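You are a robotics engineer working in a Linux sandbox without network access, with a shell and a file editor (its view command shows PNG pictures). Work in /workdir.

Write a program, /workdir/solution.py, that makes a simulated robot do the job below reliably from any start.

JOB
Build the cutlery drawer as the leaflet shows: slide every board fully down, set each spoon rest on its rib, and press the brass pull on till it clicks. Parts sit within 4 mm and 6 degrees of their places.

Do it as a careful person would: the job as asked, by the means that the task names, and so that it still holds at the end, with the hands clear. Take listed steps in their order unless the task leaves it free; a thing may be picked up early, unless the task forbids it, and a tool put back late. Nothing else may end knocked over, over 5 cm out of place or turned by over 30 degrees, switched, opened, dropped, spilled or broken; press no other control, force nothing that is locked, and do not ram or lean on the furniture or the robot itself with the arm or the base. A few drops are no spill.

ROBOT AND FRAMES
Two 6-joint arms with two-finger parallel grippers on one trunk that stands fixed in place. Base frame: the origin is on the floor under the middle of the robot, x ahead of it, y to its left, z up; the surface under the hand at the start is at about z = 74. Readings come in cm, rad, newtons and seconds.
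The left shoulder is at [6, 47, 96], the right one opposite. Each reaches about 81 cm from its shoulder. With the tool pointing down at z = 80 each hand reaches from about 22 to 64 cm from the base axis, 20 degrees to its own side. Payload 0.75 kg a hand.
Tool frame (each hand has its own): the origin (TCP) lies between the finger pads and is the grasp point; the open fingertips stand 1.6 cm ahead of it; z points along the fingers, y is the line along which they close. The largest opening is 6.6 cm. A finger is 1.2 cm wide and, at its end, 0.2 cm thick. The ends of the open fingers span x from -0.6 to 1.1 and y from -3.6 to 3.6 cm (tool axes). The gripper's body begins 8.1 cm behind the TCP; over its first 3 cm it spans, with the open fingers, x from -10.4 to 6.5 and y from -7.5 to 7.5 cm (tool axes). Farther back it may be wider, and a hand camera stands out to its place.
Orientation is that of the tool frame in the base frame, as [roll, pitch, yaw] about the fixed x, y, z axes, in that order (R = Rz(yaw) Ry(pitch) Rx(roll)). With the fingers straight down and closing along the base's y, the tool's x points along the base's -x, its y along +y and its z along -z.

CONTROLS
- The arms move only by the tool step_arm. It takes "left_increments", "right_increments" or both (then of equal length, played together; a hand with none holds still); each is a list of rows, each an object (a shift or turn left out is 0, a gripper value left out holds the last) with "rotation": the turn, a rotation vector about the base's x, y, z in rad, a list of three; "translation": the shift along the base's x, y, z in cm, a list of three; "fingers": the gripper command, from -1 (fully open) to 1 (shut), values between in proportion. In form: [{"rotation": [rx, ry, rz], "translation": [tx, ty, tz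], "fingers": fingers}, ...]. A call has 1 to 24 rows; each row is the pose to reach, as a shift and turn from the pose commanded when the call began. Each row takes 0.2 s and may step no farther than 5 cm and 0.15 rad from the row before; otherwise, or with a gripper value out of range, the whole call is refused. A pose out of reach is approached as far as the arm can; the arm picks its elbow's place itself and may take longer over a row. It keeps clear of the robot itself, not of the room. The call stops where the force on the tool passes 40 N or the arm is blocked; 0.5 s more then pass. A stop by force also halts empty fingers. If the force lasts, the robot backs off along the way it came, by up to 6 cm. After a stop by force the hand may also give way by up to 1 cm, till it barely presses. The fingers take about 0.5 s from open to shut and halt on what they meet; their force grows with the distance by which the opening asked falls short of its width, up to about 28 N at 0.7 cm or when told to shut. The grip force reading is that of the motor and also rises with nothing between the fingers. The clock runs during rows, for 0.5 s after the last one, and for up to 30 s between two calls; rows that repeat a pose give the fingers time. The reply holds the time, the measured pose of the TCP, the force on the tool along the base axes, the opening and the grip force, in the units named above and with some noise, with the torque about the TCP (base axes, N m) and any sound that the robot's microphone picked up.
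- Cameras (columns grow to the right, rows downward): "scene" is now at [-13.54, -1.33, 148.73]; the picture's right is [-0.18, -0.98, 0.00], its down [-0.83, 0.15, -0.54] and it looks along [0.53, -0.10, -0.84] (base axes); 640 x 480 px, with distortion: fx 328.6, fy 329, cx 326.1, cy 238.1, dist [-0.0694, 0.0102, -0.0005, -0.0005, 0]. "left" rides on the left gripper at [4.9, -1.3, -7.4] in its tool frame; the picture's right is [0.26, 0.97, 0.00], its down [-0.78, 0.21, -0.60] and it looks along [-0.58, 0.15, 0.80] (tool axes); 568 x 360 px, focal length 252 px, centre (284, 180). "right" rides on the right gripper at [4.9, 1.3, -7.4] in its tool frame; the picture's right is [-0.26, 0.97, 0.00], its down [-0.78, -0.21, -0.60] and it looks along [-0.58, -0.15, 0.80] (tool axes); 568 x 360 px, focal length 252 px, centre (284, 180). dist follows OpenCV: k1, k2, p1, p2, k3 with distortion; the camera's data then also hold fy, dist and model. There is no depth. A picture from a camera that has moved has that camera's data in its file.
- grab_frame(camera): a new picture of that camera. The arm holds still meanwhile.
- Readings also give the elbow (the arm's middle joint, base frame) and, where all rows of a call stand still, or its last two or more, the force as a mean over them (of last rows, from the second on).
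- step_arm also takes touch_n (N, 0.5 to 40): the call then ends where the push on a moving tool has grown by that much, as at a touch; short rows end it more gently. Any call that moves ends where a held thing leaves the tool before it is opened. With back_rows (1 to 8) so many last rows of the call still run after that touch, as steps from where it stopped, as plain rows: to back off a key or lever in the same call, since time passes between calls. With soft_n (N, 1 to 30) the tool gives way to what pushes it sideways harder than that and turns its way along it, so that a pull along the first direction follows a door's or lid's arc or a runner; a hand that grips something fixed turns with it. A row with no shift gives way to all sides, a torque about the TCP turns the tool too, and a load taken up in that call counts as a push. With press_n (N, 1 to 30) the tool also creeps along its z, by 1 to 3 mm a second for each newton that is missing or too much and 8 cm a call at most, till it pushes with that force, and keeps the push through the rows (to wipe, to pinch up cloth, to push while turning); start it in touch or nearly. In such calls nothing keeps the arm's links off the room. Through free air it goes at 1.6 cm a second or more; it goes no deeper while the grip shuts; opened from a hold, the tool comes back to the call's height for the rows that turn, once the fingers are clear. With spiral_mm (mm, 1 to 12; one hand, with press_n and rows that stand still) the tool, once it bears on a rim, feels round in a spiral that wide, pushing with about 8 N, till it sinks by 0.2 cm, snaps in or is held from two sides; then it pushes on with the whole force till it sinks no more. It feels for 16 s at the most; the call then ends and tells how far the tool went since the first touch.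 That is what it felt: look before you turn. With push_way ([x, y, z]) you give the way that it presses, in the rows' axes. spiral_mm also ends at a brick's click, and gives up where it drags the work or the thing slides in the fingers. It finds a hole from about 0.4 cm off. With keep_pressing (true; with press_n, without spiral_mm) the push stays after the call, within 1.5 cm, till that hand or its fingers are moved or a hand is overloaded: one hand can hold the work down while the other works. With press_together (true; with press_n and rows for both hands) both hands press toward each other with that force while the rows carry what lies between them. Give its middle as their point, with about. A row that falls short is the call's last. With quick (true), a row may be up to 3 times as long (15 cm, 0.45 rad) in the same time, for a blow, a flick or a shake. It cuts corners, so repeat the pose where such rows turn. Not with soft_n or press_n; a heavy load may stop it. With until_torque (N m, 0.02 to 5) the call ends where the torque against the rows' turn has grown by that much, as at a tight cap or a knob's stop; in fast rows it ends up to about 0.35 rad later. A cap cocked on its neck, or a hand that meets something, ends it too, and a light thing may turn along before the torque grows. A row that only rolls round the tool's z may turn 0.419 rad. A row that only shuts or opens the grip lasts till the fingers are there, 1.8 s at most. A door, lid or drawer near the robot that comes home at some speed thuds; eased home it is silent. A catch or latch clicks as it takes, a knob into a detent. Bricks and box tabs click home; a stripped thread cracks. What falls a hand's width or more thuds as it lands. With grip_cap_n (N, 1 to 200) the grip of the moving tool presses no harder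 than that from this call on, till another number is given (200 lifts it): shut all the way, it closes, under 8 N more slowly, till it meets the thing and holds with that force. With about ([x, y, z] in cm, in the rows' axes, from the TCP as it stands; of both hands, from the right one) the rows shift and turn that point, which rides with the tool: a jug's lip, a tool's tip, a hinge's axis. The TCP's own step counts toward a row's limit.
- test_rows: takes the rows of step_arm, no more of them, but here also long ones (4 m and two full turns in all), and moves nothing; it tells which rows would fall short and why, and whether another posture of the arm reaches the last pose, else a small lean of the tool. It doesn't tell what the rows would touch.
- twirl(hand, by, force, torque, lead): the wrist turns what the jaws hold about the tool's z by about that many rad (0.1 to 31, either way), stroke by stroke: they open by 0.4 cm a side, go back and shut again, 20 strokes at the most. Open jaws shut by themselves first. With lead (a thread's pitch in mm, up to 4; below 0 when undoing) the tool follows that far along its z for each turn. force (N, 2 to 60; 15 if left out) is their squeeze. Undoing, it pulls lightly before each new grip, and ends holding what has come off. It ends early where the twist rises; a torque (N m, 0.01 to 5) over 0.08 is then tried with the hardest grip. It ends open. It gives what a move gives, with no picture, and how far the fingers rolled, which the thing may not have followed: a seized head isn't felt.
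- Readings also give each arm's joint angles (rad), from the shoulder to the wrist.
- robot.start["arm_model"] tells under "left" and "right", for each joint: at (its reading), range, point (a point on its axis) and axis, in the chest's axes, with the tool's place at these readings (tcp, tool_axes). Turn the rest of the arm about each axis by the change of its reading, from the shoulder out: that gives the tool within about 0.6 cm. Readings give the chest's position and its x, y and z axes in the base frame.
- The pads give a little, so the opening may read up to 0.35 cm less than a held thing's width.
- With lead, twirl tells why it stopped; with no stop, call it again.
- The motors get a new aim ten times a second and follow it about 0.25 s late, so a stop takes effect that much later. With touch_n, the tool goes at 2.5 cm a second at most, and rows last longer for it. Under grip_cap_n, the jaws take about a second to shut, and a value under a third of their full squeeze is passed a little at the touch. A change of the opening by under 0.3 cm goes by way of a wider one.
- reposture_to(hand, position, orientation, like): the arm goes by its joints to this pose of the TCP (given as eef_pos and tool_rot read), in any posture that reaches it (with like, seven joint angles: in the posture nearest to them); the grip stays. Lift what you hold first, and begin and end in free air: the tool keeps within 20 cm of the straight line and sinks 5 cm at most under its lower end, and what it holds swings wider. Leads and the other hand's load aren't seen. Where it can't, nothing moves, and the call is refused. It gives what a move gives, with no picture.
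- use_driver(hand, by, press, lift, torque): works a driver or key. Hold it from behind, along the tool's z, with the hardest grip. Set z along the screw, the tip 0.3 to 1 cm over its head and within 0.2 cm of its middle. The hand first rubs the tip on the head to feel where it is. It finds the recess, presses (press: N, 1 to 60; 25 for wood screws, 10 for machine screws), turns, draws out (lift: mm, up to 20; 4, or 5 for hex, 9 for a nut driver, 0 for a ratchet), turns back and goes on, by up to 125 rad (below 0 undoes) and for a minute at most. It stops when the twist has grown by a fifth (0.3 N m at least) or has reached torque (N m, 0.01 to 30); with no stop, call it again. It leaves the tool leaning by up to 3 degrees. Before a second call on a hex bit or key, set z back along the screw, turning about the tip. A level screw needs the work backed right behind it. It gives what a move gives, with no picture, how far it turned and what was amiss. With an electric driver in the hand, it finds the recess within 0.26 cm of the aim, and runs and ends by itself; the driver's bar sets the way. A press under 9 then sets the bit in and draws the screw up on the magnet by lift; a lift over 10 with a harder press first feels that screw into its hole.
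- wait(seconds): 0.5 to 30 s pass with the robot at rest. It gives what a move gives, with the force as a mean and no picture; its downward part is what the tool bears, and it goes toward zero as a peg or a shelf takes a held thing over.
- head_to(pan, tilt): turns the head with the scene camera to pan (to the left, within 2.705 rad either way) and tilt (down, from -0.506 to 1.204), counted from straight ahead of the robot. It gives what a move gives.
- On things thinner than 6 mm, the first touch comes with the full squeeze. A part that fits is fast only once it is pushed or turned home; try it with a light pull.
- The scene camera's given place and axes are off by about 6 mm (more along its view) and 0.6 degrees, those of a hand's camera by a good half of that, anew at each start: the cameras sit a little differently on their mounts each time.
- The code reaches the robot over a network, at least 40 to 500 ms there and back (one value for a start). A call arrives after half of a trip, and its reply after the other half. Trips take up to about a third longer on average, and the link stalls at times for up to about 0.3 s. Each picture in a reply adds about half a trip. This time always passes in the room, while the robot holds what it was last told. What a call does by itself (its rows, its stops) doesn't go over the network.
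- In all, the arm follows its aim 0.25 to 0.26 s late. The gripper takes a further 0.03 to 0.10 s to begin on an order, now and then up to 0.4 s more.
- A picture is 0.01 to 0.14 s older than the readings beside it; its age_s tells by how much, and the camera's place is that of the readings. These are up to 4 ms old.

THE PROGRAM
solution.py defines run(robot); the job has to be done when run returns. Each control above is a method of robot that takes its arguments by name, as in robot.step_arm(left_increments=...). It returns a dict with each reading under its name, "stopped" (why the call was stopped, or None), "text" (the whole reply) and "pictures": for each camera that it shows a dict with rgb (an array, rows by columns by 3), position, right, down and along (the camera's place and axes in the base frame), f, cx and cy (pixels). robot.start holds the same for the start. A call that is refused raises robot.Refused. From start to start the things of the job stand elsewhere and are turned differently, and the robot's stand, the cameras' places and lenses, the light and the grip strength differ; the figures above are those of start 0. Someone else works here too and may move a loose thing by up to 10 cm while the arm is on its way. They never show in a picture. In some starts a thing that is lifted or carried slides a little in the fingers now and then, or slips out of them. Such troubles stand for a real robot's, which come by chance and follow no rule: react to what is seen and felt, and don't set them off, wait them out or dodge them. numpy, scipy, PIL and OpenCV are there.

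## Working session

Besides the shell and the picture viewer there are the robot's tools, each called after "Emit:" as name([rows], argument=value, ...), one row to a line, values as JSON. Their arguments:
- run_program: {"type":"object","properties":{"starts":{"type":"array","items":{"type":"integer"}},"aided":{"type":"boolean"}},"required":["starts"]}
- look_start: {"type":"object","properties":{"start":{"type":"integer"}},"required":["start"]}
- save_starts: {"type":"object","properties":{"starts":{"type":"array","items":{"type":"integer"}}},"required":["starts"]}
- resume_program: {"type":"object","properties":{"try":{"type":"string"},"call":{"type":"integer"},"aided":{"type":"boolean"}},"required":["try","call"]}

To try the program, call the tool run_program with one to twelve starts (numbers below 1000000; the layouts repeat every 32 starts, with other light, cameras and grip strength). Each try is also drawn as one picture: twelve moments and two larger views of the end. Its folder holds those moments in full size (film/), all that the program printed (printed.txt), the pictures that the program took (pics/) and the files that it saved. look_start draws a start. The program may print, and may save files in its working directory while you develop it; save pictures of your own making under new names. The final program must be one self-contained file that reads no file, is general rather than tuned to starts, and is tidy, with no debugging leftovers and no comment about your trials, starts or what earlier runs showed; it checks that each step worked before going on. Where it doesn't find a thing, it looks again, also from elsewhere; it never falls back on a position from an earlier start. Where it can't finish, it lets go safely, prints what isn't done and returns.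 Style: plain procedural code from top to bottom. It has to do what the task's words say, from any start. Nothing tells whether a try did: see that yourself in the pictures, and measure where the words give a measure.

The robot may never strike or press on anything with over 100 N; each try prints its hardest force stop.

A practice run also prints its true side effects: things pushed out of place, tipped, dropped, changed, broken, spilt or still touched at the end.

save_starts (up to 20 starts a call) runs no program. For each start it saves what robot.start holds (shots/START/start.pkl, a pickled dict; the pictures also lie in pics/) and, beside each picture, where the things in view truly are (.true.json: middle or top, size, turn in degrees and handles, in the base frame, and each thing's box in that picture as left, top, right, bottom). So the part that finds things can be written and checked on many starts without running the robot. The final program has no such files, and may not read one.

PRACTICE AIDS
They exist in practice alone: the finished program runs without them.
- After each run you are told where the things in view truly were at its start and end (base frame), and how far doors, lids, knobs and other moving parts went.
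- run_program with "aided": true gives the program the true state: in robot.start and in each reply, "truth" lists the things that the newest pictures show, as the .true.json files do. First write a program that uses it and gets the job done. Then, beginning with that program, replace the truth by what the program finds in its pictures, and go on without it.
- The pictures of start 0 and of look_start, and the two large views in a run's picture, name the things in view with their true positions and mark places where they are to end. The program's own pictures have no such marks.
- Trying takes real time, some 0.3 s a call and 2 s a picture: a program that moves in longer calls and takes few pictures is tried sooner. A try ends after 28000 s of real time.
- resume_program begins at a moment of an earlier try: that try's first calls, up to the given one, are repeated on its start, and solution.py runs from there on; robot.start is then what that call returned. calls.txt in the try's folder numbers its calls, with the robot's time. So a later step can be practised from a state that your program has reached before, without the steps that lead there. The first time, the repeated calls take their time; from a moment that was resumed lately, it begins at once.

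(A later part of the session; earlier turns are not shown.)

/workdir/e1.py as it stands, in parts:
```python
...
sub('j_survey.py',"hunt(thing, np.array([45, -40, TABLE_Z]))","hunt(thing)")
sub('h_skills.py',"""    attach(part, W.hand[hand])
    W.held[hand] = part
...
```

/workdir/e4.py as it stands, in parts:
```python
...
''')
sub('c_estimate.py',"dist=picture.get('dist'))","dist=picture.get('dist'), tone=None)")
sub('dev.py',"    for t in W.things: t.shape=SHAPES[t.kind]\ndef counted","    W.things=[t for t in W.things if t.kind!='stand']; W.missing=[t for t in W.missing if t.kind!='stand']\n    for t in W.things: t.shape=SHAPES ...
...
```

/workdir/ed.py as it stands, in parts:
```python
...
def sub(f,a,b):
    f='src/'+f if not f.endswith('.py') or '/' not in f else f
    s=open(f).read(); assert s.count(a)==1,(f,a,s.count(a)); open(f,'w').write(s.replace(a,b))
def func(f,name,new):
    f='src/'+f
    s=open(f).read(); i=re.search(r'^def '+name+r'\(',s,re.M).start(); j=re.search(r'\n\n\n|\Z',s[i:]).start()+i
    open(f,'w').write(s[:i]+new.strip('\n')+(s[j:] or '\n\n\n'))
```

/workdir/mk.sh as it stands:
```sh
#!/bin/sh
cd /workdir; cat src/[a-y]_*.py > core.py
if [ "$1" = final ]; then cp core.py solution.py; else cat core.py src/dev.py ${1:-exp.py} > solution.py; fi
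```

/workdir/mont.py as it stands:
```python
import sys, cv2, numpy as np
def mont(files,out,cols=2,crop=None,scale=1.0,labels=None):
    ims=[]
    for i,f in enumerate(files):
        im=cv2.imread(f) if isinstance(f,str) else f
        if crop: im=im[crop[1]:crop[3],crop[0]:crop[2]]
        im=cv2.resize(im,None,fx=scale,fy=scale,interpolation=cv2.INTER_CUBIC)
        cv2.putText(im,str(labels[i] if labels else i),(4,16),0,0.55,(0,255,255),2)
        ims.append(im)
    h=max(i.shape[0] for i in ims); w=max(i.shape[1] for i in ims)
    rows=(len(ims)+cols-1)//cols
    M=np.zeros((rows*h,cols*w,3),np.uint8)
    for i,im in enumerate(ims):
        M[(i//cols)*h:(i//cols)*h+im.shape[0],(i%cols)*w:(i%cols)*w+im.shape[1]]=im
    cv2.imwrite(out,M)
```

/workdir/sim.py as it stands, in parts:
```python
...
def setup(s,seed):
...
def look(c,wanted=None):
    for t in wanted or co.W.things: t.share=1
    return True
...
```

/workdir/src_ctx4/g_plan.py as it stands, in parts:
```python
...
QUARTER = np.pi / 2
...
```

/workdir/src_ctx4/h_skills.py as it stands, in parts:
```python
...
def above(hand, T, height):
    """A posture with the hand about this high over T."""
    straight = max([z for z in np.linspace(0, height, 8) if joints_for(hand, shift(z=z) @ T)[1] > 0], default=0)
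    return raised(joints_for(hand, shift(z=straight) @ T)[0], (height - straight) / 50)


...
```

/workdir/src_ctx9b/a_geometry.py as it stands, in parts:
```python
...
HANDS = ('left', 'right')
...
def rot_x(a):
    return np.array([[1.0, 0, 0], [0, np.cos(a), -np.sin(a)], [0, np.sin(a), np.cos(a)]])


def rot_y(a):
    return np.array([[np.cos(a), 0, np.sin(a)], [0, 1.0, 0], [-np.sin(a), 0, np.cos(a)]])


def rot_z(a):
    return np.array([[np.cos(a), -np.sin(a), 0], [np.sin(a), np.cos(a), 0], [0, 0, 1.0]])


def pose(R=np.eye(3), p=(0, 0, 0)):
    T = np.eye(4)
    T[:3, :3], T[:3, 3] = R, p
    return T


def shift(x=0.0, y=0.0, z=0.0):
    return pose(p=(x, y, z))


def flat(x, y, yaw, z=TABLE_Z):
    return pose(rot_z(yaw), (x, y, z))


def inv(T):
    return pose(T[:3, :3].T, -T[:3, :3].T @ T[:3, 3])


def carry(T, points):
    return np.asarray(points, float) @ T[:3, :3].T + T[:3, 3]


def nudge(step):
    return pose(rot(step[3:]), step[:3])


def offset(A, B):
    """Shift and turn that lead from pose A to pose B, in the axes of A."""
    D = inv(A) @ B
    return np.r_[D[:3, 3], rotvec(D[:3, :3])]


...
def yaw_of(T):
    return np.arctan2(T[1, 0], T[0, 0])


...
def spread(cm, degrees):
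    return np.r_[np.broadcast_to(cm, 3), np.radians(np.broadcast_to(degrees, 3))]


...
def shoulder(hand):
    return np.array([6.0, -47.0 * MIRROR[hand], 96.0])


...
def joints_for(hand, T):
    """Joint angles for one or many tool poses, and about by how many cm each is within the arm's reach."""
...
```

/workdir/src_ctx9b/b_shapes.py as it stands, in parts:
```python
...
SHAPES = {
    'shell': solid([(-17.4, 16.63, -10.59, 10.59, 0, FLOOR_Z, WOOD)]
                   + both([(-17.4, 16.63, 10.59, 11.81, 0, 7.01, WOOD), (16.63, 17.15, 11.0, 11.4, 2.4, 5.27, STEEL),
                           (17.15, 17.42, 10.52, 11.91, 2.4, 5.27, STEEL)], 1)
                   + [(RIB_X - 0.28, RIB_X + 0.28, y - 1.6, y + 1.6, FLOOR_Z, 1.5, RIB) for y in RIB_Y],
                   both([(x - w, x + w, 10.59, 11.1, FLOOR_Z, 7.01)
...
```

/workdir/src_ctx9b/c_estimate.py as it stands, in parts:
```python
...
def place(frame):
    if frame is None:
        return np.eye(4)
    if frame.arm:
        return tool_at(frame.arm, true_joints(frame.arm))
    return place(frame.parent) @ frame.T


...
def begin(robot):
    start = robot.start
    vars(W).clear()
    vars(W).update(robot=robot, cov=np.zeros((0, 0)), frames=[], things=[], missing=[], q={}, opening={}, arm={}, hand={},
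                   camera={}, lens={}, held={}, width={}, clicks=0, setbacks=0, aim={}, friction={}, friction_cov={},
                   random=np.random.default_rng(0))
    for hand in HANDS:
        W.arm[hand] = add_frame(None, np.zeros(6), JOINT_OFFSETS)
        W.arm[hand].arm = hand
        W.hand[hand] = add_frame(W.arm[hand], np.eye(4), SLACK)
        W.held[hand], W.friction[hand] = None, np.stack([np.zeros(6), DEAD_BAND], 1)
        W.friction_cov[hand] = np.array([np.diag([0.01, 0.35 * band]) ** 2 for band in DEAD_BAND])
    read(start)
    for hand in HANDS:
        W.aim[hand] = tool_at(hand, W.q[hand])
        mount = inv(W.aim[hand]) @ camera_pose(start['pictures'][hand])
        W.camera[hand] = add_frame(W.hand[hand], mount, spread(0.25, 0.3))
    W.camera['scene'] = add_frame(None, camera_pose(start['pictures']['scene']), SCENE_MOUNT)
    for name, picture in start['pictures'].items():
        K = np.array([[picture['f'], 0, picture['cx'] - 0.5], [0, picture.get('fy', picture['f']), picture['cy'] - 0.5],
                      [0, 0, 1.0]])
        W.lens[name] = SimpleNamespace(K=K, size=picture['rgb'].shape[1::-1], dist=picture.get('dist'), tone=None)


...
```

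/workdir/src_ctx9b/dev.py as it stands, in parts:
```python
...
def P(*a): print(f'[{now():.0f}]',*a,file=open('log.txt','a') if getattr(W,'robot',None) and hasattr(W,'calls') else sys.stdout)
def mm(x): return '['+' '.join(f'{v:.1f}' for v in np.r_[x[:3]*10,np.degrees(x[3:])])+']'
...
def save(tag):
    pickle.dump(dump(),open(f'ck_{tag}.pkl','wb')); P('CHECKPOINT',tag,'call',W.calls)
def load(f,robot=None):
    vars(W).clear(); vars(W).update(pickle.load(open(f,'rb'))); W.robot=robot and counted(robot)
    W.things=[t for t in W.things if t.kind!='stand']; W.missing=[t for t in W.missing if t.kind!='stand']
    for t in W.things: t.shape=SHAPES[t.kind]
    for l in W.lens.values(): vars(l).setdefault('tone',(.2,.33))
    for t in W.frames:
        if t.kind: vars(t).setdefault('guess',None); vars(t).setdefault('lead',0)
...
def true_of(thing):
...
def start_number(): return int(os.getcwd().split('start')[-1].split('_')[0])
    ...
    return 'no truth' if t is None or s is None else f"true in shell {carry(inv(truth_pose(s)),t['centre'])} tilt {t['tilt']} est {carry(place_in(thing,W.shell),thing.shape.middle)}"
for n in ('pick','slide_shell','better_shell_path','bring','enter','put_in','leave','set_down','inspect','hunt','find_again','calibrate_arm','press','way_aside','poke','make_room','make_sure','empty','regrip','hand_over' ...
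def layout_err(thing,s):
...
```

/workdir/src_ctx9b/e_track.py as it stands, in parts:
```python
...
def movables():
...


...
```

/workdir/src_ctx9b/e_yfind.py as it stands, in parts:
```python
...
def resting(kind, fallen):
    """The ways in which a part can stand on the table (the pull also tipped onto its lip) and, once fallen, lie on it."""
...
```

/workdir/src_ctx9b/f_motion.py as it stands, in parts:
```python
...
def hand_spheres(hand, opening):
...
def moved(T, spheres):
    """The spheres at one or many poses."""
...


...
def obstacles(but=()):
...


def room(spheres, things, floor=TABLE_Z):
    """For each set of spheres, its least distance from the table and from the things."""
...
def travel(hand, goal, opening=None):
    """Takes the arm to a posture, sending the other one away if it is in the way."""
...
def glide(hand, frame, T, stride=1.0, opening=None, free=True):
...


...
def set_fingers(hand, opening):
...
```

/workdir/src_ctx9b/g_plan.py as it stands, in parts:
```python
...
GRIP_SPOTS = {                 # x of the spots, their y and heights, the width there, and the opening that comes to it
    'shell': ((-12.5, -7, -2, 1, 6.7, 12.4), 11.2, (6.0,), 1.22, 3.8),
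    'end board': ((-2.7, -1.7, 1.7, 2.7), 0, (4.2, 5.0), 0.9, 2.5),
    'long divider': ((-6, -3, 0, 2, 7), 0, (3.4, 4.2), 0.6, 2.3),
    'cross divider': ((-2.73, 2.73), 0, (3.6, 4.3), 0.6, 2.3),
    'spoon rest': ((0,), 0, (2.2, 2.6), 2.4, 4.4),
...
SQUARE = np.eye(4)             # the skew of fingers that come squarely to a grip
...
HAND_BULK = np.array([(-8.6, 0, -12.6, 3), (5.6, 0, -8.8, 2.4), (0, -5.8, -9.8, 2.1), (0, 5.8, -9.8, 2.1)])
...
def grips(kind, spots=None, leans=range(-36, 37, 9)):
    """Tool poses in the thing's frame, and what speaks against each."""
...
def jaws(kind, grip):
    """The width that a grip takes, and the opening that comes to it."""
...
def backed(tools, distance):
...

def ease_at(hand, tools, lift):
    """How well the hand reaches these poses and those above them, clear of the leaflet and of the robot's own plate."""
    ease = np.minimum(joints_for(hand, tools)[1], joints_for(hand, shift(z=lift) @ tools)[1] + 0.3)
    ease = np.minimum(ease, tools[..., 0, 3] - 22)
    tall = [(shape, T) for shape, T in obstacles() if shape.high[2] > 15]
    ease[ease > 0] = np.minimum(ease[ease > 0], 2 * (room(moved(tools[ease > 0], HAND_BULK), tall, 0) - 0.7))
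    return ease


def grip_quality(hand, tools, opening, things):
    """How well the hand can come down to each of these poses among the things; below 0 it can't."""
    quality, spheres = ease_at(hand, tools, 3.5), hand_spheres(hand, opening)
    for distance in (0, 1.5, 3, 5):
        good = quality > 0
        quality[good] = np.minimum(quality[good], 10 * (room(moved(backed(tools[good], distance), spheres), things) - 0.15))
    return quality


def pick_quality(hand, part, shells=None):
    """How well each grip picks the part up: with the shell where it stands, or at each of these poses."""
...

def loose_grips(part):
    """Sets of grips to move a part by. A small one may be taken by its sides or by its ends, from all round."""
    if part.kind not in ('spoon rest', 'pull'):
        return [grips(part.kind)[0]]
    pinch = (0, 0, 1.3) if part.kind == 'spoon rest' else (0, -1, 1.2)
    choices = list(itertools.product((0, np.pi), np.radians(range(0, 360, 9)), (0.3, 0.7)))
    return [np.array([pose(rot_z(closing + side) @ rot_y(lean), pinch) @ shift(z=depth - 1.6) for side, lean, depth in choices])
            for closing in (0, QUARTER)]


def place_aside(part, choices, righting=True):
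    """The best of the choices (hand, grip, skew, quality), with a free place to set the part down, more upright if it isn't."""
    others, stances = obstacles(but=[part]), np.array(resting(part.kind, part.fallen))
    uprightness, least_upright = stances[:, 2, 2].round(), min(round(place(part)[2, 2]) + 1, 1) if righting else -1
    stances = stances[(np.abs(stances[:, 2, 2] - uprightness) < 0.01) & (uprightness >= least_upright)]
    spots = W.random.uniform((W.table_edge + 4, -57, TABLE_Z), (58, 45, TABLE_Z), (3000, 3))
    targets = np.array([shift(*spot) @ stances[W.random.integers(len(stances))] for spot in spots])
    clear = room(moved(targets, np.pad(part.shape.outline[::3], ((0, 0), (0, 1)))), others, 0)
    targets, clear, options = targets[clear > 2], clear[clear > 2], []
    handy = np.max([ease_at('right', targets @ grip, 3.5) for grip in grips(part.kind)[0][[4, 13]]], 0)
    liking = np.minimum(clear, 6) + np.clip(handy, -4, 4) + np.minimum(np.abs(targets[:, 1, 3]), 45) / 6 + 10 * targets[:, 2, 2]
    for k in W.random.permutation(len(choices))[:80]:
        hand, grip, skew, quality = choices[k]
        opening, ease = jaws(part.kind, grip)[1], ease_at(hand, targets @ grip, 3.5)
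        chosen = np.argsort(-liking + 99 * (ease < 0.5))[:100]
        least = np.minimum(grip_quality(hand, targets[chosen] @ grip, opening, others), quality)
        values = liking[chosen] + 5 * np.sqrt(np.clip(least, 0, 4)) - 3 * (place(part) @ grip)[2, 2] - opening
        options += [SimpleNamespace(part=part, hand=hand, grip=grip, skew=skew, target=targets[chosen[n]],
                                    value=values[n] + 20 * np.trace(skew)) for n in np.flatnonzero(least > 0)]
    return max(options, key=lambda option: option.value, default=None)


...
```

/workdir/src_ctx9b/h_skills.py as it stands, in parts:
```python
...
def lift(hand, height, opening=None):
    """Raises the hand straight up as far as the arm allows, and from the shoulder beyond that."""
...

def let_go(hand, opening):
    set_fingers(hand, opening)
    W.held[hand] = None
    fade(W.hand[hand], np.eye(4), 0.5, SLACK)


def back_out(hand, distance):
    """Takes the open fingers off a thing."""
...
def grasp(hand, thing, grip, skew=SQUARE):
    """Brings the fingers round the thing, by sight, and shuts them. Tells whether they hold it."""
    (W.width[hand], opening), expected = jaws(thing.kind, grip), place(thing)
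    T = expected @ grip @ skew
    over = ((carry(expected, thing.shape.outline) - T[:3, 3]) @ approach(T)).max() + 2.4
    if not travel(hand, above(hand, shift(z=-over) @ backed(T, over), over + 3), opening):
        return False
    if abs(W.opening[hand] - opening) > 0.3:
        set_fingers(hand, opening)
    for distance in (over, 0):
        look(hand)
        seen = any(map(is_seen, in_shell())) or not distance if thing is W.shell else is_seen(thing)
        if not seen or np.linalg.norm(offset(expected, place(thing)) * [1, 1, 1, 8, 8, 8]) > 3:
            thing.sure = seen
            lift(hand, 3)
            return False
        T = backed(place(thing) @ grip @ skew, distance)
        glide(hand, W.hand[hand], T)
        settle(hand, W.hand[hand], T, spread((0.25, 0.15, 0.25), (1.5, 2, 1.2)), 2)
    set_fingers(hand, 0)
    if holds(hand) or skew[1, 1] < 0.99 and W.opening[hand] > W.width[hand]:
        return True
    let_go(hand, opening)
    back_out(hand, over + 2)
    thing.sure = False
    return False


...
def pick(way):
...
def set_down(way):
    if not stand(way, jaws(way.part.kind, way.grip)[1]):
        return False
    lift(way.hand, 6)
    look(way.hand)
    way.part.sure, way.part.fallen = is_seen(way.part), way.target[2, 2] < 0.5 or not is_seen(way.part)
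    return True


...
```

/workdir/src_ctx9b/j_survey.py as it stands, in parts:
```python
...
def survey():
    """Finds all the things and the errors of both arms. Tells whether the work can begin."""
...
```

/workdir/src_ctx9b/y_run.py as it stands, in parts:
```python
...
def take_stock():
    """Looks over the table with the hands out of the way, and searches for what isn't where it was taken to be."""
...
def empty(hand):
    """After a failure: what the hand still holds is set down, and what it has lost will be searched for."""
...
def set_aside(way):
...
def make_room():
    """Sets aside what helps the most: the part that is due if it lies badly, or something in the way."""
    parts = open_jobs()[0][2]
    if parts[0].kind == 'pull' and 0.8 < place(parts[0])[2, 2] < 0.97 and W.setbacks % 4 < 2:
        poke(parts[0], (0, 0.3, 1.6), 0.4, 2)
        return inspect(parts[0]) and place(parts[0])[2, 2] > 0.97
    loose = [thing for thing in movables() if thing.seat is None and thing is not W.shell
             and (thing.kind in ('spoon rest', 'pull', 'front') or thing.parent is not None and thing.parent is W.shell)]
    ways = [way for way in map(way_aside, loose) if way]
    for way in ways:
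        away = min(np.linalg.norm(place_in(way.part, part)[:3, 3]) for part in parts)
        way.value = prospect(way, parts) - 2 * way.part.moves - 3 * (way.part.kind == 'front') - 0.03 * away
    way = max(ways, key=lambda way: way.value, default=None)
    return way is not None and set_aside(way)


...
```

View /workdir/v/a.png

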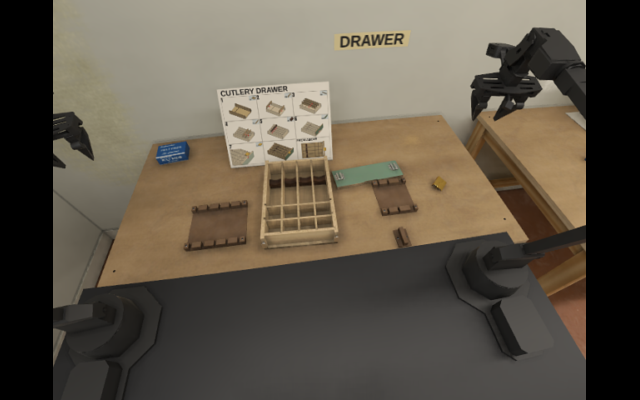

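```bash
cd /workdir && ls runs/032_start8/find*.pkl | tail -17 | tr '\n' ' '; ls runs/032_start8/pics | tail -5; cat tf.py; cat lk.py; cat src/d_vision.py
```

```text
runs/032_start8/find0771.pkl runs/032_start8/find1297.pkl runs/032_start8/find1299.pkl runs/032_start8/find1302.pkl runs/032_start8/find1306.pkl runs/032_start8/find1308.pkl runs/032_start8/find1313.pkl runs/032_start8/find1315.pkl runs/032_start8/find1317.pkl runs/032_start8/find1322.pkl runs/032_start8/find1327.pkl runs/032_start8/find1332.pkl runs/032_start8/find1336.pkl runs/032_start8/find1340.pkl runs/032_start8/find1345.pkl runs/032_start8/find1349.pkl runs/032_start8/find1352.pkl 994_left.png
997_right.json
997_right.png
998_left.json
998_left.png
from solution import *
import solution as so
from mont import mont
def start(s): return SimpleNamespace(start=pickle.load(open(f'shots/{s}/start.pkl','rb')))
if __name__=='__main__':
  ims=[]
  for s in (0,23):
    r=start(s); begin(r)
    for h in HANDS:
        v=make_view(h,r.start['pictures'][h]['rgb']); m0=W.camera[h].T.copy(); t=time.time()
        print(s,h,fit(v,[W.hand[h]]),W.camera[h].T[:3,3]-m0[:3,3],time.time()-t); ims.append(overlay(v,[W.hand[h]],1.4))
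  mont(ims,'v/a.png',2)
from tf import *
# usage: lk.py run:call[:raw] ... ; shows fits
ims=[];lab=[]; sc=float(os.environ.get('S',1.3))
for a in sys.argv[1:]:
    p=a.split(':'); import glob; v,w=relook(glob.glob(f'runs/{p[0]}*/look{int(p[1]):04d}.pkl')[0]) if '_' in p[0] else relook(glob.glob(f'runs/{p[0]}_*/look{int(p[1]):04d}.pkl')[0])
    if 'pre' not in p: so._match(v,w)
    im=overlay(v,w,sc,5) if 'raw' not in p else cv2.resize(v.image[:,:,::-1].clip(0,255).astype(np.uint8),None,fx=sc,fy=sc,interpolation=cv2.INTER_CUBIC)
    ims.append(im); lab.append(a+' '+' '.join(f'{SHORT[t.kind]}{t.share*100:.0f}' for t in w if t.share is not None))
mont(ims,'v/a.png',int(os.environ.get('C',2)),labels=lab)
# ------------------------------------------------------------------ seeing

PLATE = solid([(-40, 18.0, -65, 65, 0, 83.5, ROBOT)])          # what the arms stand on
MAST = solid([(-35, -8, -10, 10, 83.5, 170, ROBOT)])
LIMB = solid([(-3.4, 3.4, -3.4, 3.4, -3, 33, ROBOT)])


def along(start, end):
    z = (end - start) / np.linalg.norm(end - start)
    x = np.cross(z, UP + 1e-3)
    x /= np.linalg.norm(x)
    return pose(np.array([x, np.cross(z, x), z]).T, start)


def arm_bodies(hand, q, opening):
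    T, elbow, wrist, _ = links(hand, q)
    key = hand, round(opening, 2)
    if key not in GRIPPERS:
        GRIPPERS[key] = gripper(*key)
    return [(W.hand[hand], GRIPPERS[key], T @ W.hand[hand].T), (None, LIMB, along(elbow, wrist)),
            (None, LIMB, along(shoulder(hand), elbow))]


GRIPPERS = {}


def bodies():
    """Frame, shape and pose of all that a camera may see."""
    every = [(thing, thing.shape, place(thing)) for thing in W.things] + [(None, PLATE, np.eye(4))]
    for hand in HANDS:
        every += arm_bodies(hand, true_joints(hand), W.opening[hand])
    return every


def hit_pieces(pieces, origin, rays):
    """Where and through which plane each ray enters each convex piece."""
    ahead = pieces[:, :, 3] - pieces[:, :, :3] @ origin.astype(np.float32)
    near = np.full((len(rays), len(pieces)), -1e9, np.float32)
    far, side = -near, np.zeros(near.shape, np.int8)
    for k in range(6):
        slope = rays @ pieces[:, k, :3].T
        slope[np.abs(slope) < 1e-9] = 1e-9
        t = ahead[:, k] / slope
        later = (slope < 0) & (t > near)
        near, side[later] = np.where(later, t, near), k
        far = np.where(slope < 0, far, np.minimum(far, t))
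    return np.where((near < far) & (near > 1.0), near, np.inf), side


def cast(scene, origin, rays):
    """For each ray the distance, material and likely brightness of what it meets, and which body that is."""
    distance = np.where(rays[:, 2] < -1e-3, (TABLE_Z - origin[2]) / np.minimum(rays[:, 2], -1e-3), 1e4) + 3
    material, light, who = np.full(len(rays), TABLE), np.full(len(rays), ALBEDO[TABLE]), np.full(len(rays), -1)
    for n, (_, shape, T) in enumerate(scene):
        o, d = (origin - T[:3, 3]) @ T[:3, :3], (rays @ T[:3, :3] + 1e-9).astype(np.float32)
        ta, tb = (shape.low - o) / d, (shape.high - o) / d
        near, far = np.minimum(ta, tb).max(1), np.maximum(ta, tb).min(1)
        i = np.flatnonzero((near < far) & (far > 0) & (near < distance))
        if not len(i):
            continue
        t, side = hit_pieces(shape.pieces, o, d[i])
        row, piece = np.arange(len(i)), t.argmin(1)
        nearer = t[row, piece] < distance[i]
        i, row, piece = i[nearer], row[nearer], piece[nearer]
        normal, stuff = shape.pieces[piece, side[row, piece], :3], shape.materials[piece]
        stuff = np.where((stuff == GREEN) & (np.abs(normal[:, 1]) < 0.5), WOOD, stuff)
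        outside = (o + d[i] * t[row, piece, None] + 0.02 * normal)[:, None]
        deep = ((outside > shape.grooves[:, :, 0]) & (outside < shape.grooves[:, :, 1])).all(2).any(1)
        distance[i], material[i], who[i] = t[row, piece], stuff, n
        light[i] = ALBEDO[stuff] * np.where(deep, 0.4, 0.7 + 0.3 * np.clip(normal @ T[2, :3], 0, 1))
    return distance, material, light, who


def soft(x):
    return np.clip(0.5 + x, 0, 1)


def colours(image):
    log = np.log(image + 4)
    return log[..., 0] - log[..., 1], log[..., 1] - log[..., 2], log.mean(2)


def table_tone(view):
    """How red and how yellow a camera shows the table."""
    uv = pixel_grid(0, 0, *view.size, 4).reshape(-1, 2)
    rays, (red, yellow, light) = pixel_rays(view, uv), colours(view.image[::4, ::4].reshape(1, -1, 3))
    x, y = (view.T[:2, 3] + rays[:, :2] * (TABLE_Z - view.T[2, 3]) / np.minimum(rays[:, 2:], -1e-3)).T
    table = (np.abs(x - 45) < 16) & (np.abs(y) < 55) & (light > np.percentile(light, 90) - 0.9)
    return np.median(red[table]), np.median(yellow[table])


def tints(image, tone):
    """For each pixel and material, how much its colour speaks for that; colours count against the table's."""
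    red, yellow, light = colours(image)
    woody, glare = (np.hypot(red - tone[0], yellow - tone[1]) < 0.13) & (light > 4.1), soft((light - 5.35) / 0.15)
    woody |= woody.mean() < 0.02
    red, yellow, light = [x - np.median(x[woody]) for x in (red, yellow, light)]
    like = np.full(image.shape[:2] + (len(ALBEDO),), 0.5, np.float32)
    like[..., BRASS] = np.maximum(soft((yellow - 0.22) / 0.2), glare)
    like[..., GREEN] = soft((-0.19 - red) / 0.14) * soft((yellow - red - 0.07) / 0.14)
    like[..., PAPER] = soft((-0.14 - yellow) / 0.1) * soft((light - 0.1) / 0.3)
    like[..., TABLE] = soft((0.16 - np.hypot(red, yellow)) / 0.12) * soft((light + 0.55) / 0.4)
    like[..., WALNUT] = soft((red + 0.04) / 0.1) * soft((-0.42 - light) / 0.4)
    like[..., WOOD] = np.maximum(like[..., TABLE], glare)
    return like


def make_view(name, rgb):
    lens = W.lens[name]
    if lens.dist is not None:
        maps = cv2.initUndistortRectifyMap(lens.K, np.array(lens.dist, float), None, lens.K, lens.size, cv2.CV_32FC1)
        rgb = cv2.remap(rgb, *maps, cv2.INTER_CUBIC)
    image = cv2.GaussianBlur(rgb.astype(np.float32), (0, 0), 0.6)
    view = SimpleNamespace(name=name, K=lens.K, size=lens.size, T=place(W.camera[name]), image=image)
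    lens.tone = lens.tone or table_tone(view)
    view.like = tints(image, lens.tone)
    return view


def take_view(name):
    return make_view(name, W.robot.grab_frame(camera=name)['pictures'][name]['rgb'])


def project(view, points):
    c = (points - view.T[:3, 3]) @ view.T[:3, :3]
    return c[..., :2] / np.maximum(c[..., 2:], 0.1) * view.K[[0, 1], [0, 1]] + view.K[:2, 2], c


def pixel_rays(view, uv):
    d = np.c_[(uv - view.K[:2, 2]) / view.K[[0, 1], [0, 1]], np.ones(len(uv))] @ view.T[:3, :3].T
    return d / np.linalg.norm(d, axis=1, keepdims=True)


def edge_samples(view, scene, wanted, gap):
    """Visible points on the edges of the wanted frames' bodies, with the contrast expected across them."""
    chosen = [n for n, body in enumerate(scene) if body[0] in wanted]
    edges = np.concatenate([carry(scene[n][2], scene[n][1].edges) for n in chosen])
    owner = np.concatenate([[n] * len(scene[n][1].edges) for n in chosen])
    (width, height), K, eye = view.size, view.K, view.T[:3, 3]
    c = project(view, edges)[1]
    first, last = np.zeros(len(edges)), np.ones(len(edges))
    for border in ([K[0, 0], 0, K[0, 2] - 3], [-K[0, 0], 0, width - 4 - K[0, 2]],
                   [0, K[1, 1], K[1, 2] - 3], [0, -K[1, 1], height - 4 - K[1, 2]]):
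        a, b = c[:, 0] @ border, c[:, 1] @ border
        t = a / np.where(np.abs(a - b) < 1e-9, 1e-9, a - b)
        first = np.where(a < 0, np.maximum(first, np.where(b < 0, 2, t)), first)
        last = np.where((b < 0) & (a >= 0), np.minimum(last, t), last)
    k = np.flatnonzero(last > first)
    ends = edges[k, :1] + np.c_[first[k], last[k]][:, :, None] * (edges[k, 1:] - edges[k, :1])
    uv, c = project(view, ends)
    span = uv[:, 1] - uv[:, 0]
    length = np.linalg.norm(span, axis=1)
    count = np.where(length > 3, np.maximum(1, (length - 2) // gap), 0).astype(int)
    e = np.repeat(np.arange(len(k)), count)
    s = (np.arange(len(e)) - np.repeat(np.cumsum(count) - count, count) + 0.5) / count[e]
    in_space = s / c[e, 1, 2] / (s / c[e, 1, 2] + (1 - s) / c[e, 0, 2])
    points, uv = ends[e, 0] + in_space[:, None] * (ends[e, 1] - ends[e, 0]), uv[e, 0] + s[:, None] * span[e]
    far = np.linalg.norm(points - eye, axis=1)
    i = np.flatnonzero(cast(scene, eye, pixel_rays(view, uv))[0] > far - 0.03)
    e, tangent = e[i], span[e[i]] / length[e[i], None]
    normal, body = tangent[:, ::-1] * [-1, 1], owner[k[e]]
    beside = cast(scene, eye, pixel_rays(view, np.vstack([uv[i] - 1.5 * normal, uv[i] + 1.5 * normal])))
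    distance, material, light, who = [x.reshape(2, -1) for x in beside]
    sign = np.where((material == STEEL).any(0), 0, np.log(light[1] / light[0]))
    sign = np.where(np.isin(material, (BRASS, GREEN)).any(0) & (sign != 0), np.where(material[0] == material[1], 0.1, 1), sign)
    keep = ((distance > far[i] - 0.6) | (who == body)).all(0) & ~((material == ROBOT) & (who != body)).any(0)
    samples = dict(points=points[i], uv=uv[i], normal=normal, tangent=tangent, body=body, edge=k[e], sign=sign,
                   half=np.minimum(gap, length[e] / count[e] - 1) / 2, material=material.T, far=far[i])
    return SimpleNamespace(**{name: values[keep] for name, values in samples.items()})


def edge_profiles(view, S, reach):
    """Strength of the edges met at each pixel step along each sample's normal, and their place between pixels."""
    line = S.uv[:, None] + np.arange(-reach - 2, reach + 3)[:, None] * S.normal[:, None]
    colour = 0
    for k in (-0.75, -0.25, 0.25, 0.75):
        at = (line + (k * S.half[:, None] * S.tangent)[:, None]).astype(np.float32)
        colour = colour + cv2.remap(view.image, at[..., 0], at[..., 1], cv2.INTER_LINEAR, None, cv2.BORDER_REPLICATE) / 4
    slope, grey = (colour[:, 2:] - colour[:, :-2]) / 2, colour.mean(2)
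    size = np.sqrt((slope ** 2).mean(2))
    before, middle, after = size[:, :-2], size[:, 1:-1], size[:, 2:]
    peak = (middle >= after) & (middle > before)
    fraction = np.where(peak, (after - before) / (2 * np.maximum(2 * middle - after - before, 1e-6)), 0)
    contrast = 3 * middle / ((grey[:, 4:] + grey[:, :-4]) / 2 + 15)
    agrees = np.sign(slope[:, 1:-1].mean(2)) * S.sign[:, None]
    worth = np.where(np.abs(S.sign)[:, None] < 0.15, 0.6, np.where(agrees > 0, 1, np.where(agrees > -0.3, 0.4, 0.05)))
    for material in (BRASS, GREEN):
        i = np.flatnonzero((S.material == material).any(1))
        if len(i):
            like = cv2.remap(view.like[..., material], *line[i].astype(np.float32).transpose(2, 0, 1), cv2.INTER_LINEAR)
            like, inside = np.stack([like[:, :-4], like[:, 4:]]), (S.material[i] == material).T[..., None]
            worth[i] = 0.2 + 0.8 * np.clip(2 * np.where(inside, like, 1).min(0) - 1.4 * np.where(inside, 0, like).max(0), 0, 1)
    return np.where(peak, worth * contrast ** 2 / (contrast ** 2 + 0.005), 0), fraction


def attraction(strength, fraction, width):
    """For each half-pixel place on each normal: the score there, and the place of the edge that draws it."""
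    steps = strength.shape[1]
    best = np.argsort(-strength, 1)[:, :max(3, steps // 4)]
    heights = np.take_along_axis(strength, best, 1).astype(np.float32)
    peaks = (best + np.take_along_axis(fraction, best, 1)).astype(np.float32)
    x = np.arange(2 * steps - 1, dtype=np.float32) / 2
    score = np.zeros((len(best), len(x)), np.float32)
    aim = np.zeros_like(score)
    for height, peak in zip(heights.T[:, :, None], peaks.T[:, :, None]):
        value = height / (1 + ((x - peak) / width) ** 2) ** 2
        aim, score = np.where(value > score, peak, aim), np.maximum(value, score)
    return score, aim - steps // 2


def sample_twists(view, S):
    """How far each sample moves along its normal (pixels) for a twist of its body."""
    c, n = project(view, S.points)[1], S.normal * view.K[[0, 1], [0, 1]]
    g = np.c_[n / c[:, 2:], -(n * c[:, :2]).sum(1) / c[:, 2] ** 2] @ view.T[:3, :3].T
    return np.c_[g, np.cross(S.points, g)]


def sample_jacobian(view, scene, S):
    G, J, camera = sample_twists(view, S), np.zeros((len(S.uv), len(W.cov))), twist(W.camera[view.name])
    for n in np.unique(S.body):
        J[S.body == n] = G[S.body == n] @ (twist(scene[n][0]) - camera)
    return J


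def sample_weights(view, S, scores):
    """The samples of one edge share most of their error."""
    together = np.bincount(S.edge, scores)[S.edge]
    return scores / (0.12 + together * (0.06 + (0.015 * view.K[0, 0] / S.far) ** 2))


def align(J, now, profiles, widths, tries):
    """Best of several robust fits; the unknowns are in standard deviations and now is how far they have moved."""
    size, reach, rows = J.shape[1], profiles[0].shape[1] // 2, np.arange(len(J))
    outer = (J[:, :, None] * J[:, None]).reshape(len(J), -1)
    X = W.random.normal(size=(tries, size)) * W.random.uniform(0.3, 1.4, (tries, 1)) - now
    X[0] = 0
    for width in widths:
        (score, aim), trust = attraction(*profiles, width), 1 / (1 + width ** 2)
        for _ in range(3):
            moved = X.astype(np.float32) @ J.T
            at = np.clip(np.round(2 * (moved + reach)).astype(int), 0, 4 * reach)
            weight = score[rows, at] * (np.abs(moved) <= reach)
            curvature = trust * (weight @ outer).reshape(-1, size, size) + np.eye(size)
            pull = trust * (weight * (aim[rows, at] - moved)) @ J - now - X
            X = X + np.linalg.solve(curvature, pull[..., None])[..., 0]
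        order = np.argsort(((X + now) ** 2).sum(1) - weight.sum(1))[:max(1, len(X) * 2 // 3)]
        X = X[order]
    return X[0]


def fit(view, wanted):
    """Corrects the estimate till the edges of the wanted frames lie on those in the picture.

    Returns for each of them the share of its edges that was found (None if too little of it is in view),
    and a mean of these."""
    root = np.linalg.cholesky((W.cov + W.cov.T) / 2 + 1e-11 * np.eye(len(W.cov)))
    moved, reach = np.zeros(len(root)), None
    for stage in ('coarse', 'medium', 'fine', 'last'):
        view.T, scene = place(W.camera[view.name]), bodies()
        S = edge_samples(view, scene, wanted, 4.0 if stage in ('fine', 'last') or len(wanted) < 2 else 7.0)
        if len(S.uv) < 6:
            return [None] * len(wanted), 0
        J = sample_jacobian(view, scene, S) @ root
        if stage == 'last':
            break
        values, vectors = np.linalg.eigh(J.T @ J)
        basis = vectors[:, -int(np.clip((values > 0.05).sum(), 1, 18)):]
        if reach is None:
            reach = int(np.clip(3 * np.percentile(np.linalg.norm(J, axis=1), 90) + 2, 3, 60))
            tries = 1 if reach < 5 else 40 if reach < 12 else 150 if reach < 35 else 300
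        else:
            reach, tries = min(reach, 8 if stage == 'medium' else 4), 1
        widths = [w for w in (17, 12, 8, 5, 3, 2, 1.3) if w <= max(reach / 2.5, 2)]
        step = align((J @ basis).astype(np.float32), basis.T @ moved, edge_profiles(view, S, reach), widths, tries)
        step = basis @ (step + basis.T @ moved) - moved
        correct(root @ step)
        moved += step
    profiles = edge_profiles(view, S, 3)
    score, aim = (table[:, 6] for table in attraction(*profiles, 1.3))
    weights = sample_weights(view, S, score * score.clip(0, 0.4) / 0.4)
    narrowed = np.linalg.inv(J.T @ (J * weights[:, None]) + np.eye(len(root)))
    step = narrowed @ (J.T @ (weights * aim) - moved)
    correct(root @ step)
    W.cov, view.T, view.surprise = root @ narrowed @ root.T, place(W.camera[view.name]), np.linalg.norm(moved + step)
    score = attraction(*profiles, 1.3 if view.name == 'scene' else 2.2)[0][:, 6]
    expected = np.where(np.abs(S.sign) > 0.25, 1.0, np.where(S.sign == 0, 0.4, 0.3))
    owned = np.array([np.isin(S.body, [n for n, body in enumerate(scene) if body[0] is frame]) for frame in wanted])
    found, due, view.found = owned @ score, owned @ expected + 1e-6, score.sum()
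    return [a / b if b > 4 else None for a, b in zip(found, due)], np.average(found / due, weights=np.sqrt(due))
```

```bash
cd /workdir && cat > t110.py <<'E'
from tf import *
import glob
ims=[]
for n in (1297,1302,1308,1313):
    d,name,thing,a,k=pickle.load(open(f'runs/032_start8/find{n}.pkl','rb'))
    ims.append(d['rgb'][:,:,::-1].copy())
mont(ims,'v/a.png',2)
E
rm -f v/a.png; python t110.py
```

```text
(no output)
```

View /workdir/v/a.png

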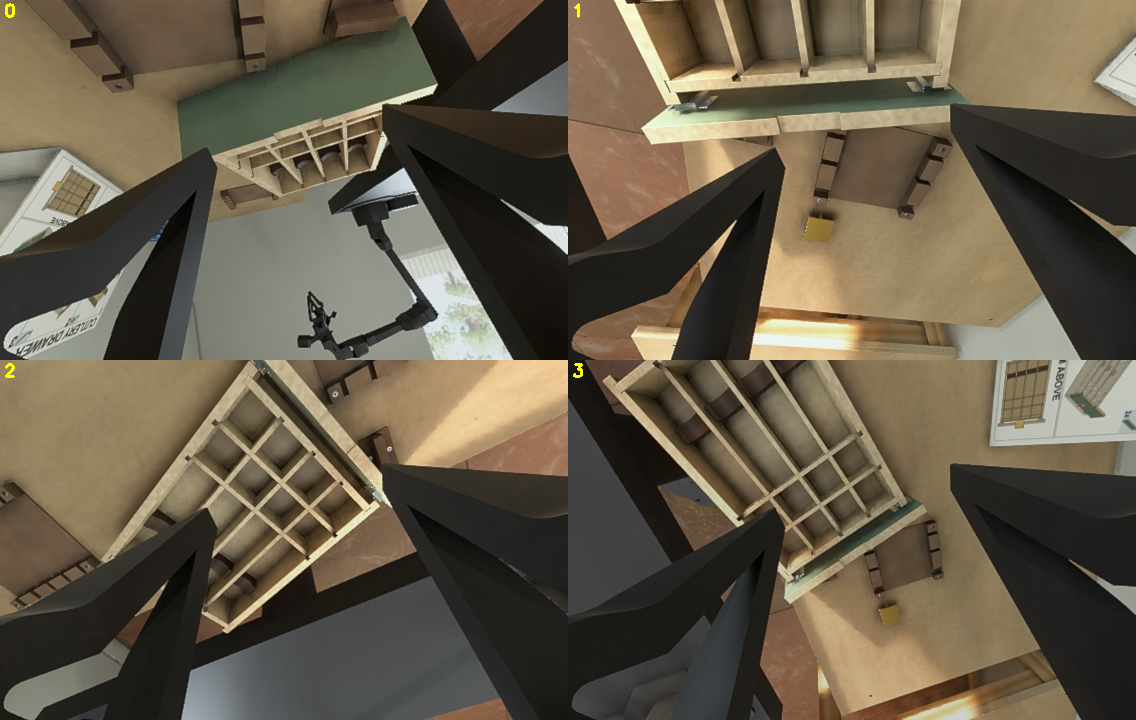

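```bash
cd /workdir && cp -r src src_ctx10 && cat ed.py && cat > e5.py <<'E'
from ed import *
func('g_plan.py','jaws','''def jaws(kind, grip, skew=SQUARE):
    """The width that a grip takes, and the opening that comes to it."""
    if abs(grip[1, 1]) > 0.5:
        return GRIP_SPOTS[kind][3], min(GRIP_SPOTS[kind][4] + 2 * abs(skew[1, 3]), 6.6)
    return (1.94, 3.6) if kind == 'front' else (np.ptp(SHAPES[kind].outline @ grip[:3, 1]), 6.6)
''')
func('g_plan.py','ease_at','''def ease_at(hand, tools, lift):
    """How well the hand reaches these poses and those above them, clear of the leaflet and of the robot itself."""
    ease = np.minimum(joints_for(hand, tools)[1], joints_for(hand, shift(z=lift) @ tools)[1] + 0.3)
    ease = np.minimum(ease, tools[..., 0, 3] - 22)
    tall, bulk = [(shape, T) for shape, T in obstacles() if shape.high[2] > 15], moved(tools[ease > 0], HAND_BULK)
    from_base = (np.linalg.norm(bulk[..., :2] - shoulder(hand)[:2], axis=-1) - bulk[..., 3]).min(-1) - 8.3
    ease[ease > 0] = np.minimum(ease[ease > 0], 2 * (np.minimum(room(bulk, tall, 0), from_base) - 0.7))
    return ease
''')
func('g_plan.py','grip_quality','''def grip_quality(hand, tools, opening, things):
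    """How well the hand can come down to each of these poses among the things; below 0 it can't, or has failed there twice."""
    quality, spheres = ease_at(hand, tools, 3.5), hand_spheres(hand, opening)
    failures = sum(np.linalg.norm((tools - T) * [4, 4, 4, 1], axis=(-2, -1)) < 2 for T in W.failed[hand])
    quality = np.minimum(quality, np.array([99, 0.1, -1])[np.minimum(failures, 2)])
    for distance in (0, 1.5, 3, 5):
        good = quality > 0
        quality[good] = np.minimum(quality[good], 10 * (room(moved(backed(tools[good], distance), spheres), things) - 0.15))
    return quality
''')
func('g_plan.py','loose_grips','''def loose_grips(part):
    """Sets of grips to move a part by. A small one may be taken from all round, a front on its face by one of its channels."""
    if part.kind == 'front' and place(part)[2, 1] > 0.7:
        choices = itertools.product((-11.2, 11.2), np.radians((18, 27, 36)), (QUARTER, -QUARTER))
        return [grips('front')[0], np.array([pose(rot_x(QUARTER + lean) @ rot_z(side), (x, 0.55 + 0.4 * np.sin(lean), 3.6))
                                             @ shift(z=-1.62) for x, lean, side in choices])]
    if part.kind not in ('spoon rest', 'pull'):
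        return [grips(part.kind)[0]]
    pinch = (0, 0, 1.3) if part.kind == 'spoon rest' else (0, -1, 1.2)
    choices = list(itertools.product((0, np.pi), np.radians(range(0, 360, 9)), (0.3, 0.7)))
    return [np.array([pose(rot_z(closing + side) @ rot_y(lean), pinch) @ shift(z=depth - 1.6) for side, lean, depth in choices])
            for closing in (0, QUARTER)]
''')
func('g_plan.py','way_aside','''def skewed_grips(part, turns):
    """Hand, grip, skew and quality of the grips that come to a part tilted and rolled by these turns (degrees)."""
    others, choices = obstacles(but=[part]), []
    for (tilt, roll), hand, poses in itertools.product(turns, HANDS, loose_grips(part)):
        skew = shift(z=0.8) @ nudge(spread(0, (tilt, 0, roll))) @ shift(z=-0.8)
        width, opening = jaws(part.kind, poses[0], skew)
        quality = grip_quality(hand, place(part) @ poses @ skew, opening, others)
        choices += [(hand, poses[k], skew, quality[k]) for k in np.flatnonzero(quality > 0) if width < 4 or not roll]
    return choices


def shovel_grips(part, depth):
    """The same for grips in which one finger goes this deep under the top edge of a lying board, if need be along the table."""
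    others, choices, (_, thick, high) = obstacles(but=[part]), [], part.shape.high
    thick = min(thick, -part.shape.low[1])
    for hand, x, side, tilt in itertools.product(HANDS, GRIP_SPOTS[part.kind][0], (1, -1), np.radians((16, 24, 32, 38))):
        grip, under = pose(np.diag([-side, side, -1]), (x, 0, high + 1.62 - depth)), -side * np.sign(place(part)[2, 1])
        skew = pose(rot_x(-under * tilt), (0, under * thick, 1.62 - depth)) @ shift(0, -under * 3.4, depth - 1.62)
        quality = grip_quality(hand, (shift(z=0.55) @ place(part) @ grip @ skew)[None], 6.6, others)[0]
        choices += [(hand, grip, skew, quality)] * int(quality > 0 and abs(place(part)[2, 1]) > 0.7)
    return choices


def way_aside(part):
    """How to set a part aside. Where the fingers can't come to it squarely, they come askew and turn it as they shut."""
    tries = [(skewed_grips, [(0, 0)]), (skewed_grips, itertools.product((-24, -14, 0, 14, 24), (-20, 0, 20)))]
    tries += [(shovel_grips, depth) for depth in (2.2, 1.1) if part.kind == 'front']
    return next(filter(None, (place_aside(part, choose(part, how)) for choose, how in tries)), None)
''')
sub('g_plan.py','''    others, stances = obstacles(but=[part]), np.array(resting(part.kind, part.fallen))
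''','''    if not choices:
        return None
    others, stances = obstacles(but=[part]), np.array(resting(part.kind, part.fallen))
''')
sub('c_estimate.py','''                   random=np.random''','''                   failed={hand: [] for hand in HANDS}, random=np.random''')
sub('h_skills.py','''jaws(thing.kind, grip), place(thing)''','''jaws(thing.kind, grip, skew), place(thing)''')
sub('h_skills.py','''    if not travel(hand, above(hand, shift(z=-over) @ backed(T, over), over + 3), opening):
        return False
''','''    if not travel(hand, above(hand, shift(z=-over) @ backed(T, over), over + 3), opening):
        W.failed[hand].append(T)
        return False
''')
sub('h_skills.py','''    let_go(hand, opening)
    back_out(hand, over + 2)
''','''    W.failed[hand].append(T)
    let_go(hand, opening)
    back_out(hand, over + 2)
''')
sub('h_skills.py','''    lift(way.hand, 6)
    look(way.hand)
''','''    glide(way.hand, W.hand[way.hand], place(W.hand[way.hand]) @ shift(z=-1.5), 0.5)
    lift(way.hand, 5)
    look(way.hand)
''')
sub('y_run.py','''    loose = [thing for thing in movables() if thing.seat is None and thing is not W.shell
''','''    loose = [thing for thing in movables() if thing.seat is None and thing is not W.shell and (thing in parts or thing.moves < 2)
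''')
sub('dev.py',"    for l in W.lens.values()","    vars(W).setdefault('failed',{h:[] for h in HANDS})\n    for l in W.lens.values()")
E
python e5.py && ./mk.sh && cat > t111.py <<'E'
from tf import *
import sim, core as co
# flat fronts at random places near where the front stands
def trial(s,face,seed):
    W=sim.setup(s,seed); rng=np.random.default_rng(seed)
    F=[t for t in W.things if t.kind=='front'][0]
    W.things=[t for t in W.things if t.kind not in ('end board','long divider','cross divider','spoon rest')]
    T0=F.T.copy()
    for _ in range(50):
        yaw=yaw_of(T0)+rng.normal()*0.25
        R=rot_z(yaw)@rot_x(face*np.pi/2); c=T0[:3,3]+R[:,2]*4.5+np.r_[rng.normal(size=2)*3,0]
        best=None
        for z in np.arange(0,3,0.05):
            F.T=pose(R,(c[0],c[1],74+(0.76 if face>0 else 1.34)+z))@shift(0,0,-4.18)
            pts=np.pad(carry(F.T,np.vstack([F.shape.outline,np.stack(np.meshgrid(np.arange(-13,13.1,.5),[-.76,.76],np.arange(0,8.3,.5)),-1).reshape(-1,3)])),((0,0),(0,1)))
            if co.room(pts[None],co.obstacles(but=[F]),0)[0]>0: best=z; break
        if best is not None: break
    F.fallen=True; t=time.time()
    w=co.way_aside(F)
    print(s,'down' if face>0 else 'up  ',f'z {best:.1f}',c[:2].round(),round(np.degrees(yaw)),None if w is None else (w.hand,w.grip[:3,3].round(1),round(np.degrees(np.arccos(w.skew[2,2]))),w.target[:2,3].round()),f'{time.time()-t:.1f}s',flush=True)
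for s in map(int,sys.argv[1:]):
    for face in (1,-1): trial(s,face,s)
E
OMP_NUM_THREADS=1 python t111.py 0 1 2 3 4 5 6 7 8 12 15 19 25 26 30
```

```text
import re
def sub(f,a,b):
    f='src/'+f if not f.endswith('.py') or '/' not in f else f
    s=open(f).read(); assert s.count(a)==1,(f,a,s.count(a)); open(f,'w').write(s.replace(a,b))
def func(f,name,new):
    f='src/'+f
    s=open(f).read(); i=re.search(r'^def '+name+r'\(',s,re.M).start(); j=re.search(r'\n\n\n|\Z',s[i:]).start()+i
    open(f,'w').write(s[:i]+new.strip('\n')+(s[j:] or '\n\n\n'))
0 down z 2.1 [ 42. -41.] 2 ('right', array([-11.2,   2.2,   4.3]), 0, array([ 58., -52.])) 0.8s
0 up   z 1.8 [ 42. -32.] 2 ('right', array([-3. ,  0. ,  7.8]), 24, array([ 52., -55.])) 1.0s
1 down z 2.1 [ 45. -42.] 5 ('right', array([-11.2,   2.2,   4.3]), 0, array([ 55., -55.])) 0.5s
1 up   z 1.5 [ 45. -33.] 5 ('right', array([-3. ,  0. ,  7.8]), 16, array([ 55., -56.])) 0.9s
2 down z 1.7 [ 55. -37.] -94 ('right', array([-11.2,   2.2,   4.3]), 0, array([ 36., -55.])) 0.4s
2 up   z 0.0 [ 64. -38.] -94 None 0.2s
3 down z 1.7 [ 61. -40.] 115 None 1.0s
3 up   z 2.1 [ 53. -43.] 115 ('right', array([0. , 0. , 7.2]), 24, array([ 51., -54.])) 2.5s
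4 down z 2.1 [ 41. -38.] -9 ('right', array([11.2,  2.2,  4.3]), 0, array([ 51., -50.])) 0.6s
4 up   z 1.5 [ 43. -29.] -9 ('right', array([-3. ,  0. ,  7.8]), 32, array([ 57., -55.])) 0.9s
5 down z 2.1 [ 48. -43.] -100 ('right', array([-11.2,   2.2,   4.3]), 0, array([ 51., -53.])) 0.4s
5 up   z 0.0 [ 57. -45.] -100 None 0.2s
6 down z 0.0 [ 49. -51.] 15 ('right', array([-11.2,   2.2,   4.3]), 0, array([ 57., -56.])) 0.5s
6 up   z 1.5 [ 47. -42.] 15 ('right', array([0. , 0. , 7.8]), 24, array([ 51., -52.])) 0.8s
7 down z 2.1 [ 43. -44.] 0 ('right', array([11.2,  2.2,  4.3]), 0, array([ 38., -57.])) 0.5s
7 up   z 1.5 [ 43. -35.] 0 ('right', array([3. , 0. , 8.9]), 38, array([ 58., -55.])) 0.7s
8 down z 1.7 [ 47. -47.] -25 ('right', array([-11.2,   2.2,   4.3]), 0, array([ 37., -54.])) 0.6s
8 up   z 1.5 [ 50. -39.] -25 ('right', array([-3. ,  0. ,  7.8]), 38, array([ 40., -56.])) 0.6s
12 down z 0.0 [ 39. -57.] 3 ('right', array([11.2,  2.2,  4.3]), 0, array([ 54., -48.])) 0.5s
12 up   z 0.0 [ 39. -48.] 3 ('right', array([3. , 0. , 8.9]), 32, array([ 56., -53.])) 0.7s
15 down z 2.1 [ 51. -43.] -188 ('right', array([11.2,  2.2,  4.3]), 0, array([ 44., -55.])) 0.5s
15 up   z 0.0 [ 50. -52.] -188 ('right', array([3. , 0. , 8.9]), 24, array([ 54., -55.])) 1.0s
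19 down z 2.1 [ 55. -42.] -5 ('right', array([-11.2,   2.1,   4.6]), 0, array([ 58., -57.])) 0.5s
19 up   z 1.5 [ 56. -33.] -5 None 0.2s
25 down z 2.1 [ 48. -45.] 5 ('right', array([11.2,  2.2,  4.3]), 0, array([ 56., -52.])) 0.5s
25 up   z 1.5 [ 47. -36.] 5 ('right', array([0. , 0. , 7.8]), 24, array([ 54., -48.])) 0.9s
26 down z 2.1 [ 46. -23.] -113 ('right', array([11.2,  2.2,  4.3]), 0, array([ 53., -57.])) 0.6s
26 up   z 2.1 [ 55. -26.] -113 None 0.2s
30 down z 0.7 [ 45. -55.] -65 ('right', array([11.2,  2.2,  4.3]), 0, array([ 54., -51.])) 0.5s
30 up   z 2.1 [ 53. -51.] -65 None 0.2s
```

```bash
cd /workdir && cat > exp_front.py <<'E'


def front_state(tag):
    F=[t for t in W.things+W.missing if t.kind=='front'][0]; t=true_of(F)
    P('FRONT',tag,'est',carry(place(F),F.shape.middle).round(1),'up',place(F)[2,:3].round(2),'sure',F.sure,F in W.things,'true',t and (t['centre'],t['tilt']))
    return F
_take_up=take_up
def take_up(way):
    P('  shut',W.opening[way.hand],'grip',way.grip[:3,3].round(1),'skew',round(np.degrees(np.arccos(min(way.skew[2,2],1)))))
    r=_take_up(way); P('  taken',r,W.opening[way.hand],mm(offset(way.grip,inv(way.part.T))),way.part.share); return r
def run(robot):
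    try:
        begin(robot); survey(); n=start_number()
        _oj=open_jobs
        globals()['open_jobs']=lambda: _oj()[-2:]
        F=front_state('start')
        for trial in range(4):
            way=way_aside(F)
            if way is None or not pick(way): P('NO FIRST PICK'); empty('right'); take_stock(); continue
            h=way.hand; face=1 if (n+trial)%2 else -1
            others=obstacles(but=[F]); best=None
            for _ in range(1500):
                T=flat(W.random.uniform(W.table_edge+8,58),W.random.uniform(-58,-15),W.random.uniform(-np.pi,np.pi))
                lying=T@pose(rot_x(face*QUARTER),(0,-face*1,1)); tilted=shift(z=0.8)@T@pose(rot_x(face*0.45))
                e=ease_at(h,(tilted@inv(F.T))[None],3.5)[0]
                if e<1 or (face<0 and lying[0,2]>0.5): continue
                v=min(room(np.pad(carry(lying,F.shape.outline),((0,0),(0,1)))[None],others,0)[0],3)+min(e,3)/3
                if best is None or v>best[0]: best=(v,tilted)
            travel(h,above(h,best[1]@inv(F.T),4)); glide(h,F,best[1]); set_fingers(h,6.6)
            glide(h,W.hand[h],place(W.hand[h])@shift(z=-4)); empty(h)
            take_stock(); front_state(f'dropped face {face}'); save(f'd{trial}')
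            for k in range(3):
                if F not in W.things: break
                if place(F)[2,2]>0.97: break
                way=way_aside(F)
                if way is None: P('NO WAY'); break
                set_aside(way); front_state('set'); take_stock(); front_state('stock')
            ok=F in W.things and place(F)[2,2]>0.97
            P('RESULT',face,ok,'real',int(time.time()-W.t0))
            if not ok or time.time()-W.t0>900: break
    except Exception: P('CRASH',traceback.format_exc()); save('crash')
E
./mk.sh exp_front.py; python -c "import solution"
```

```text
(no output)
```

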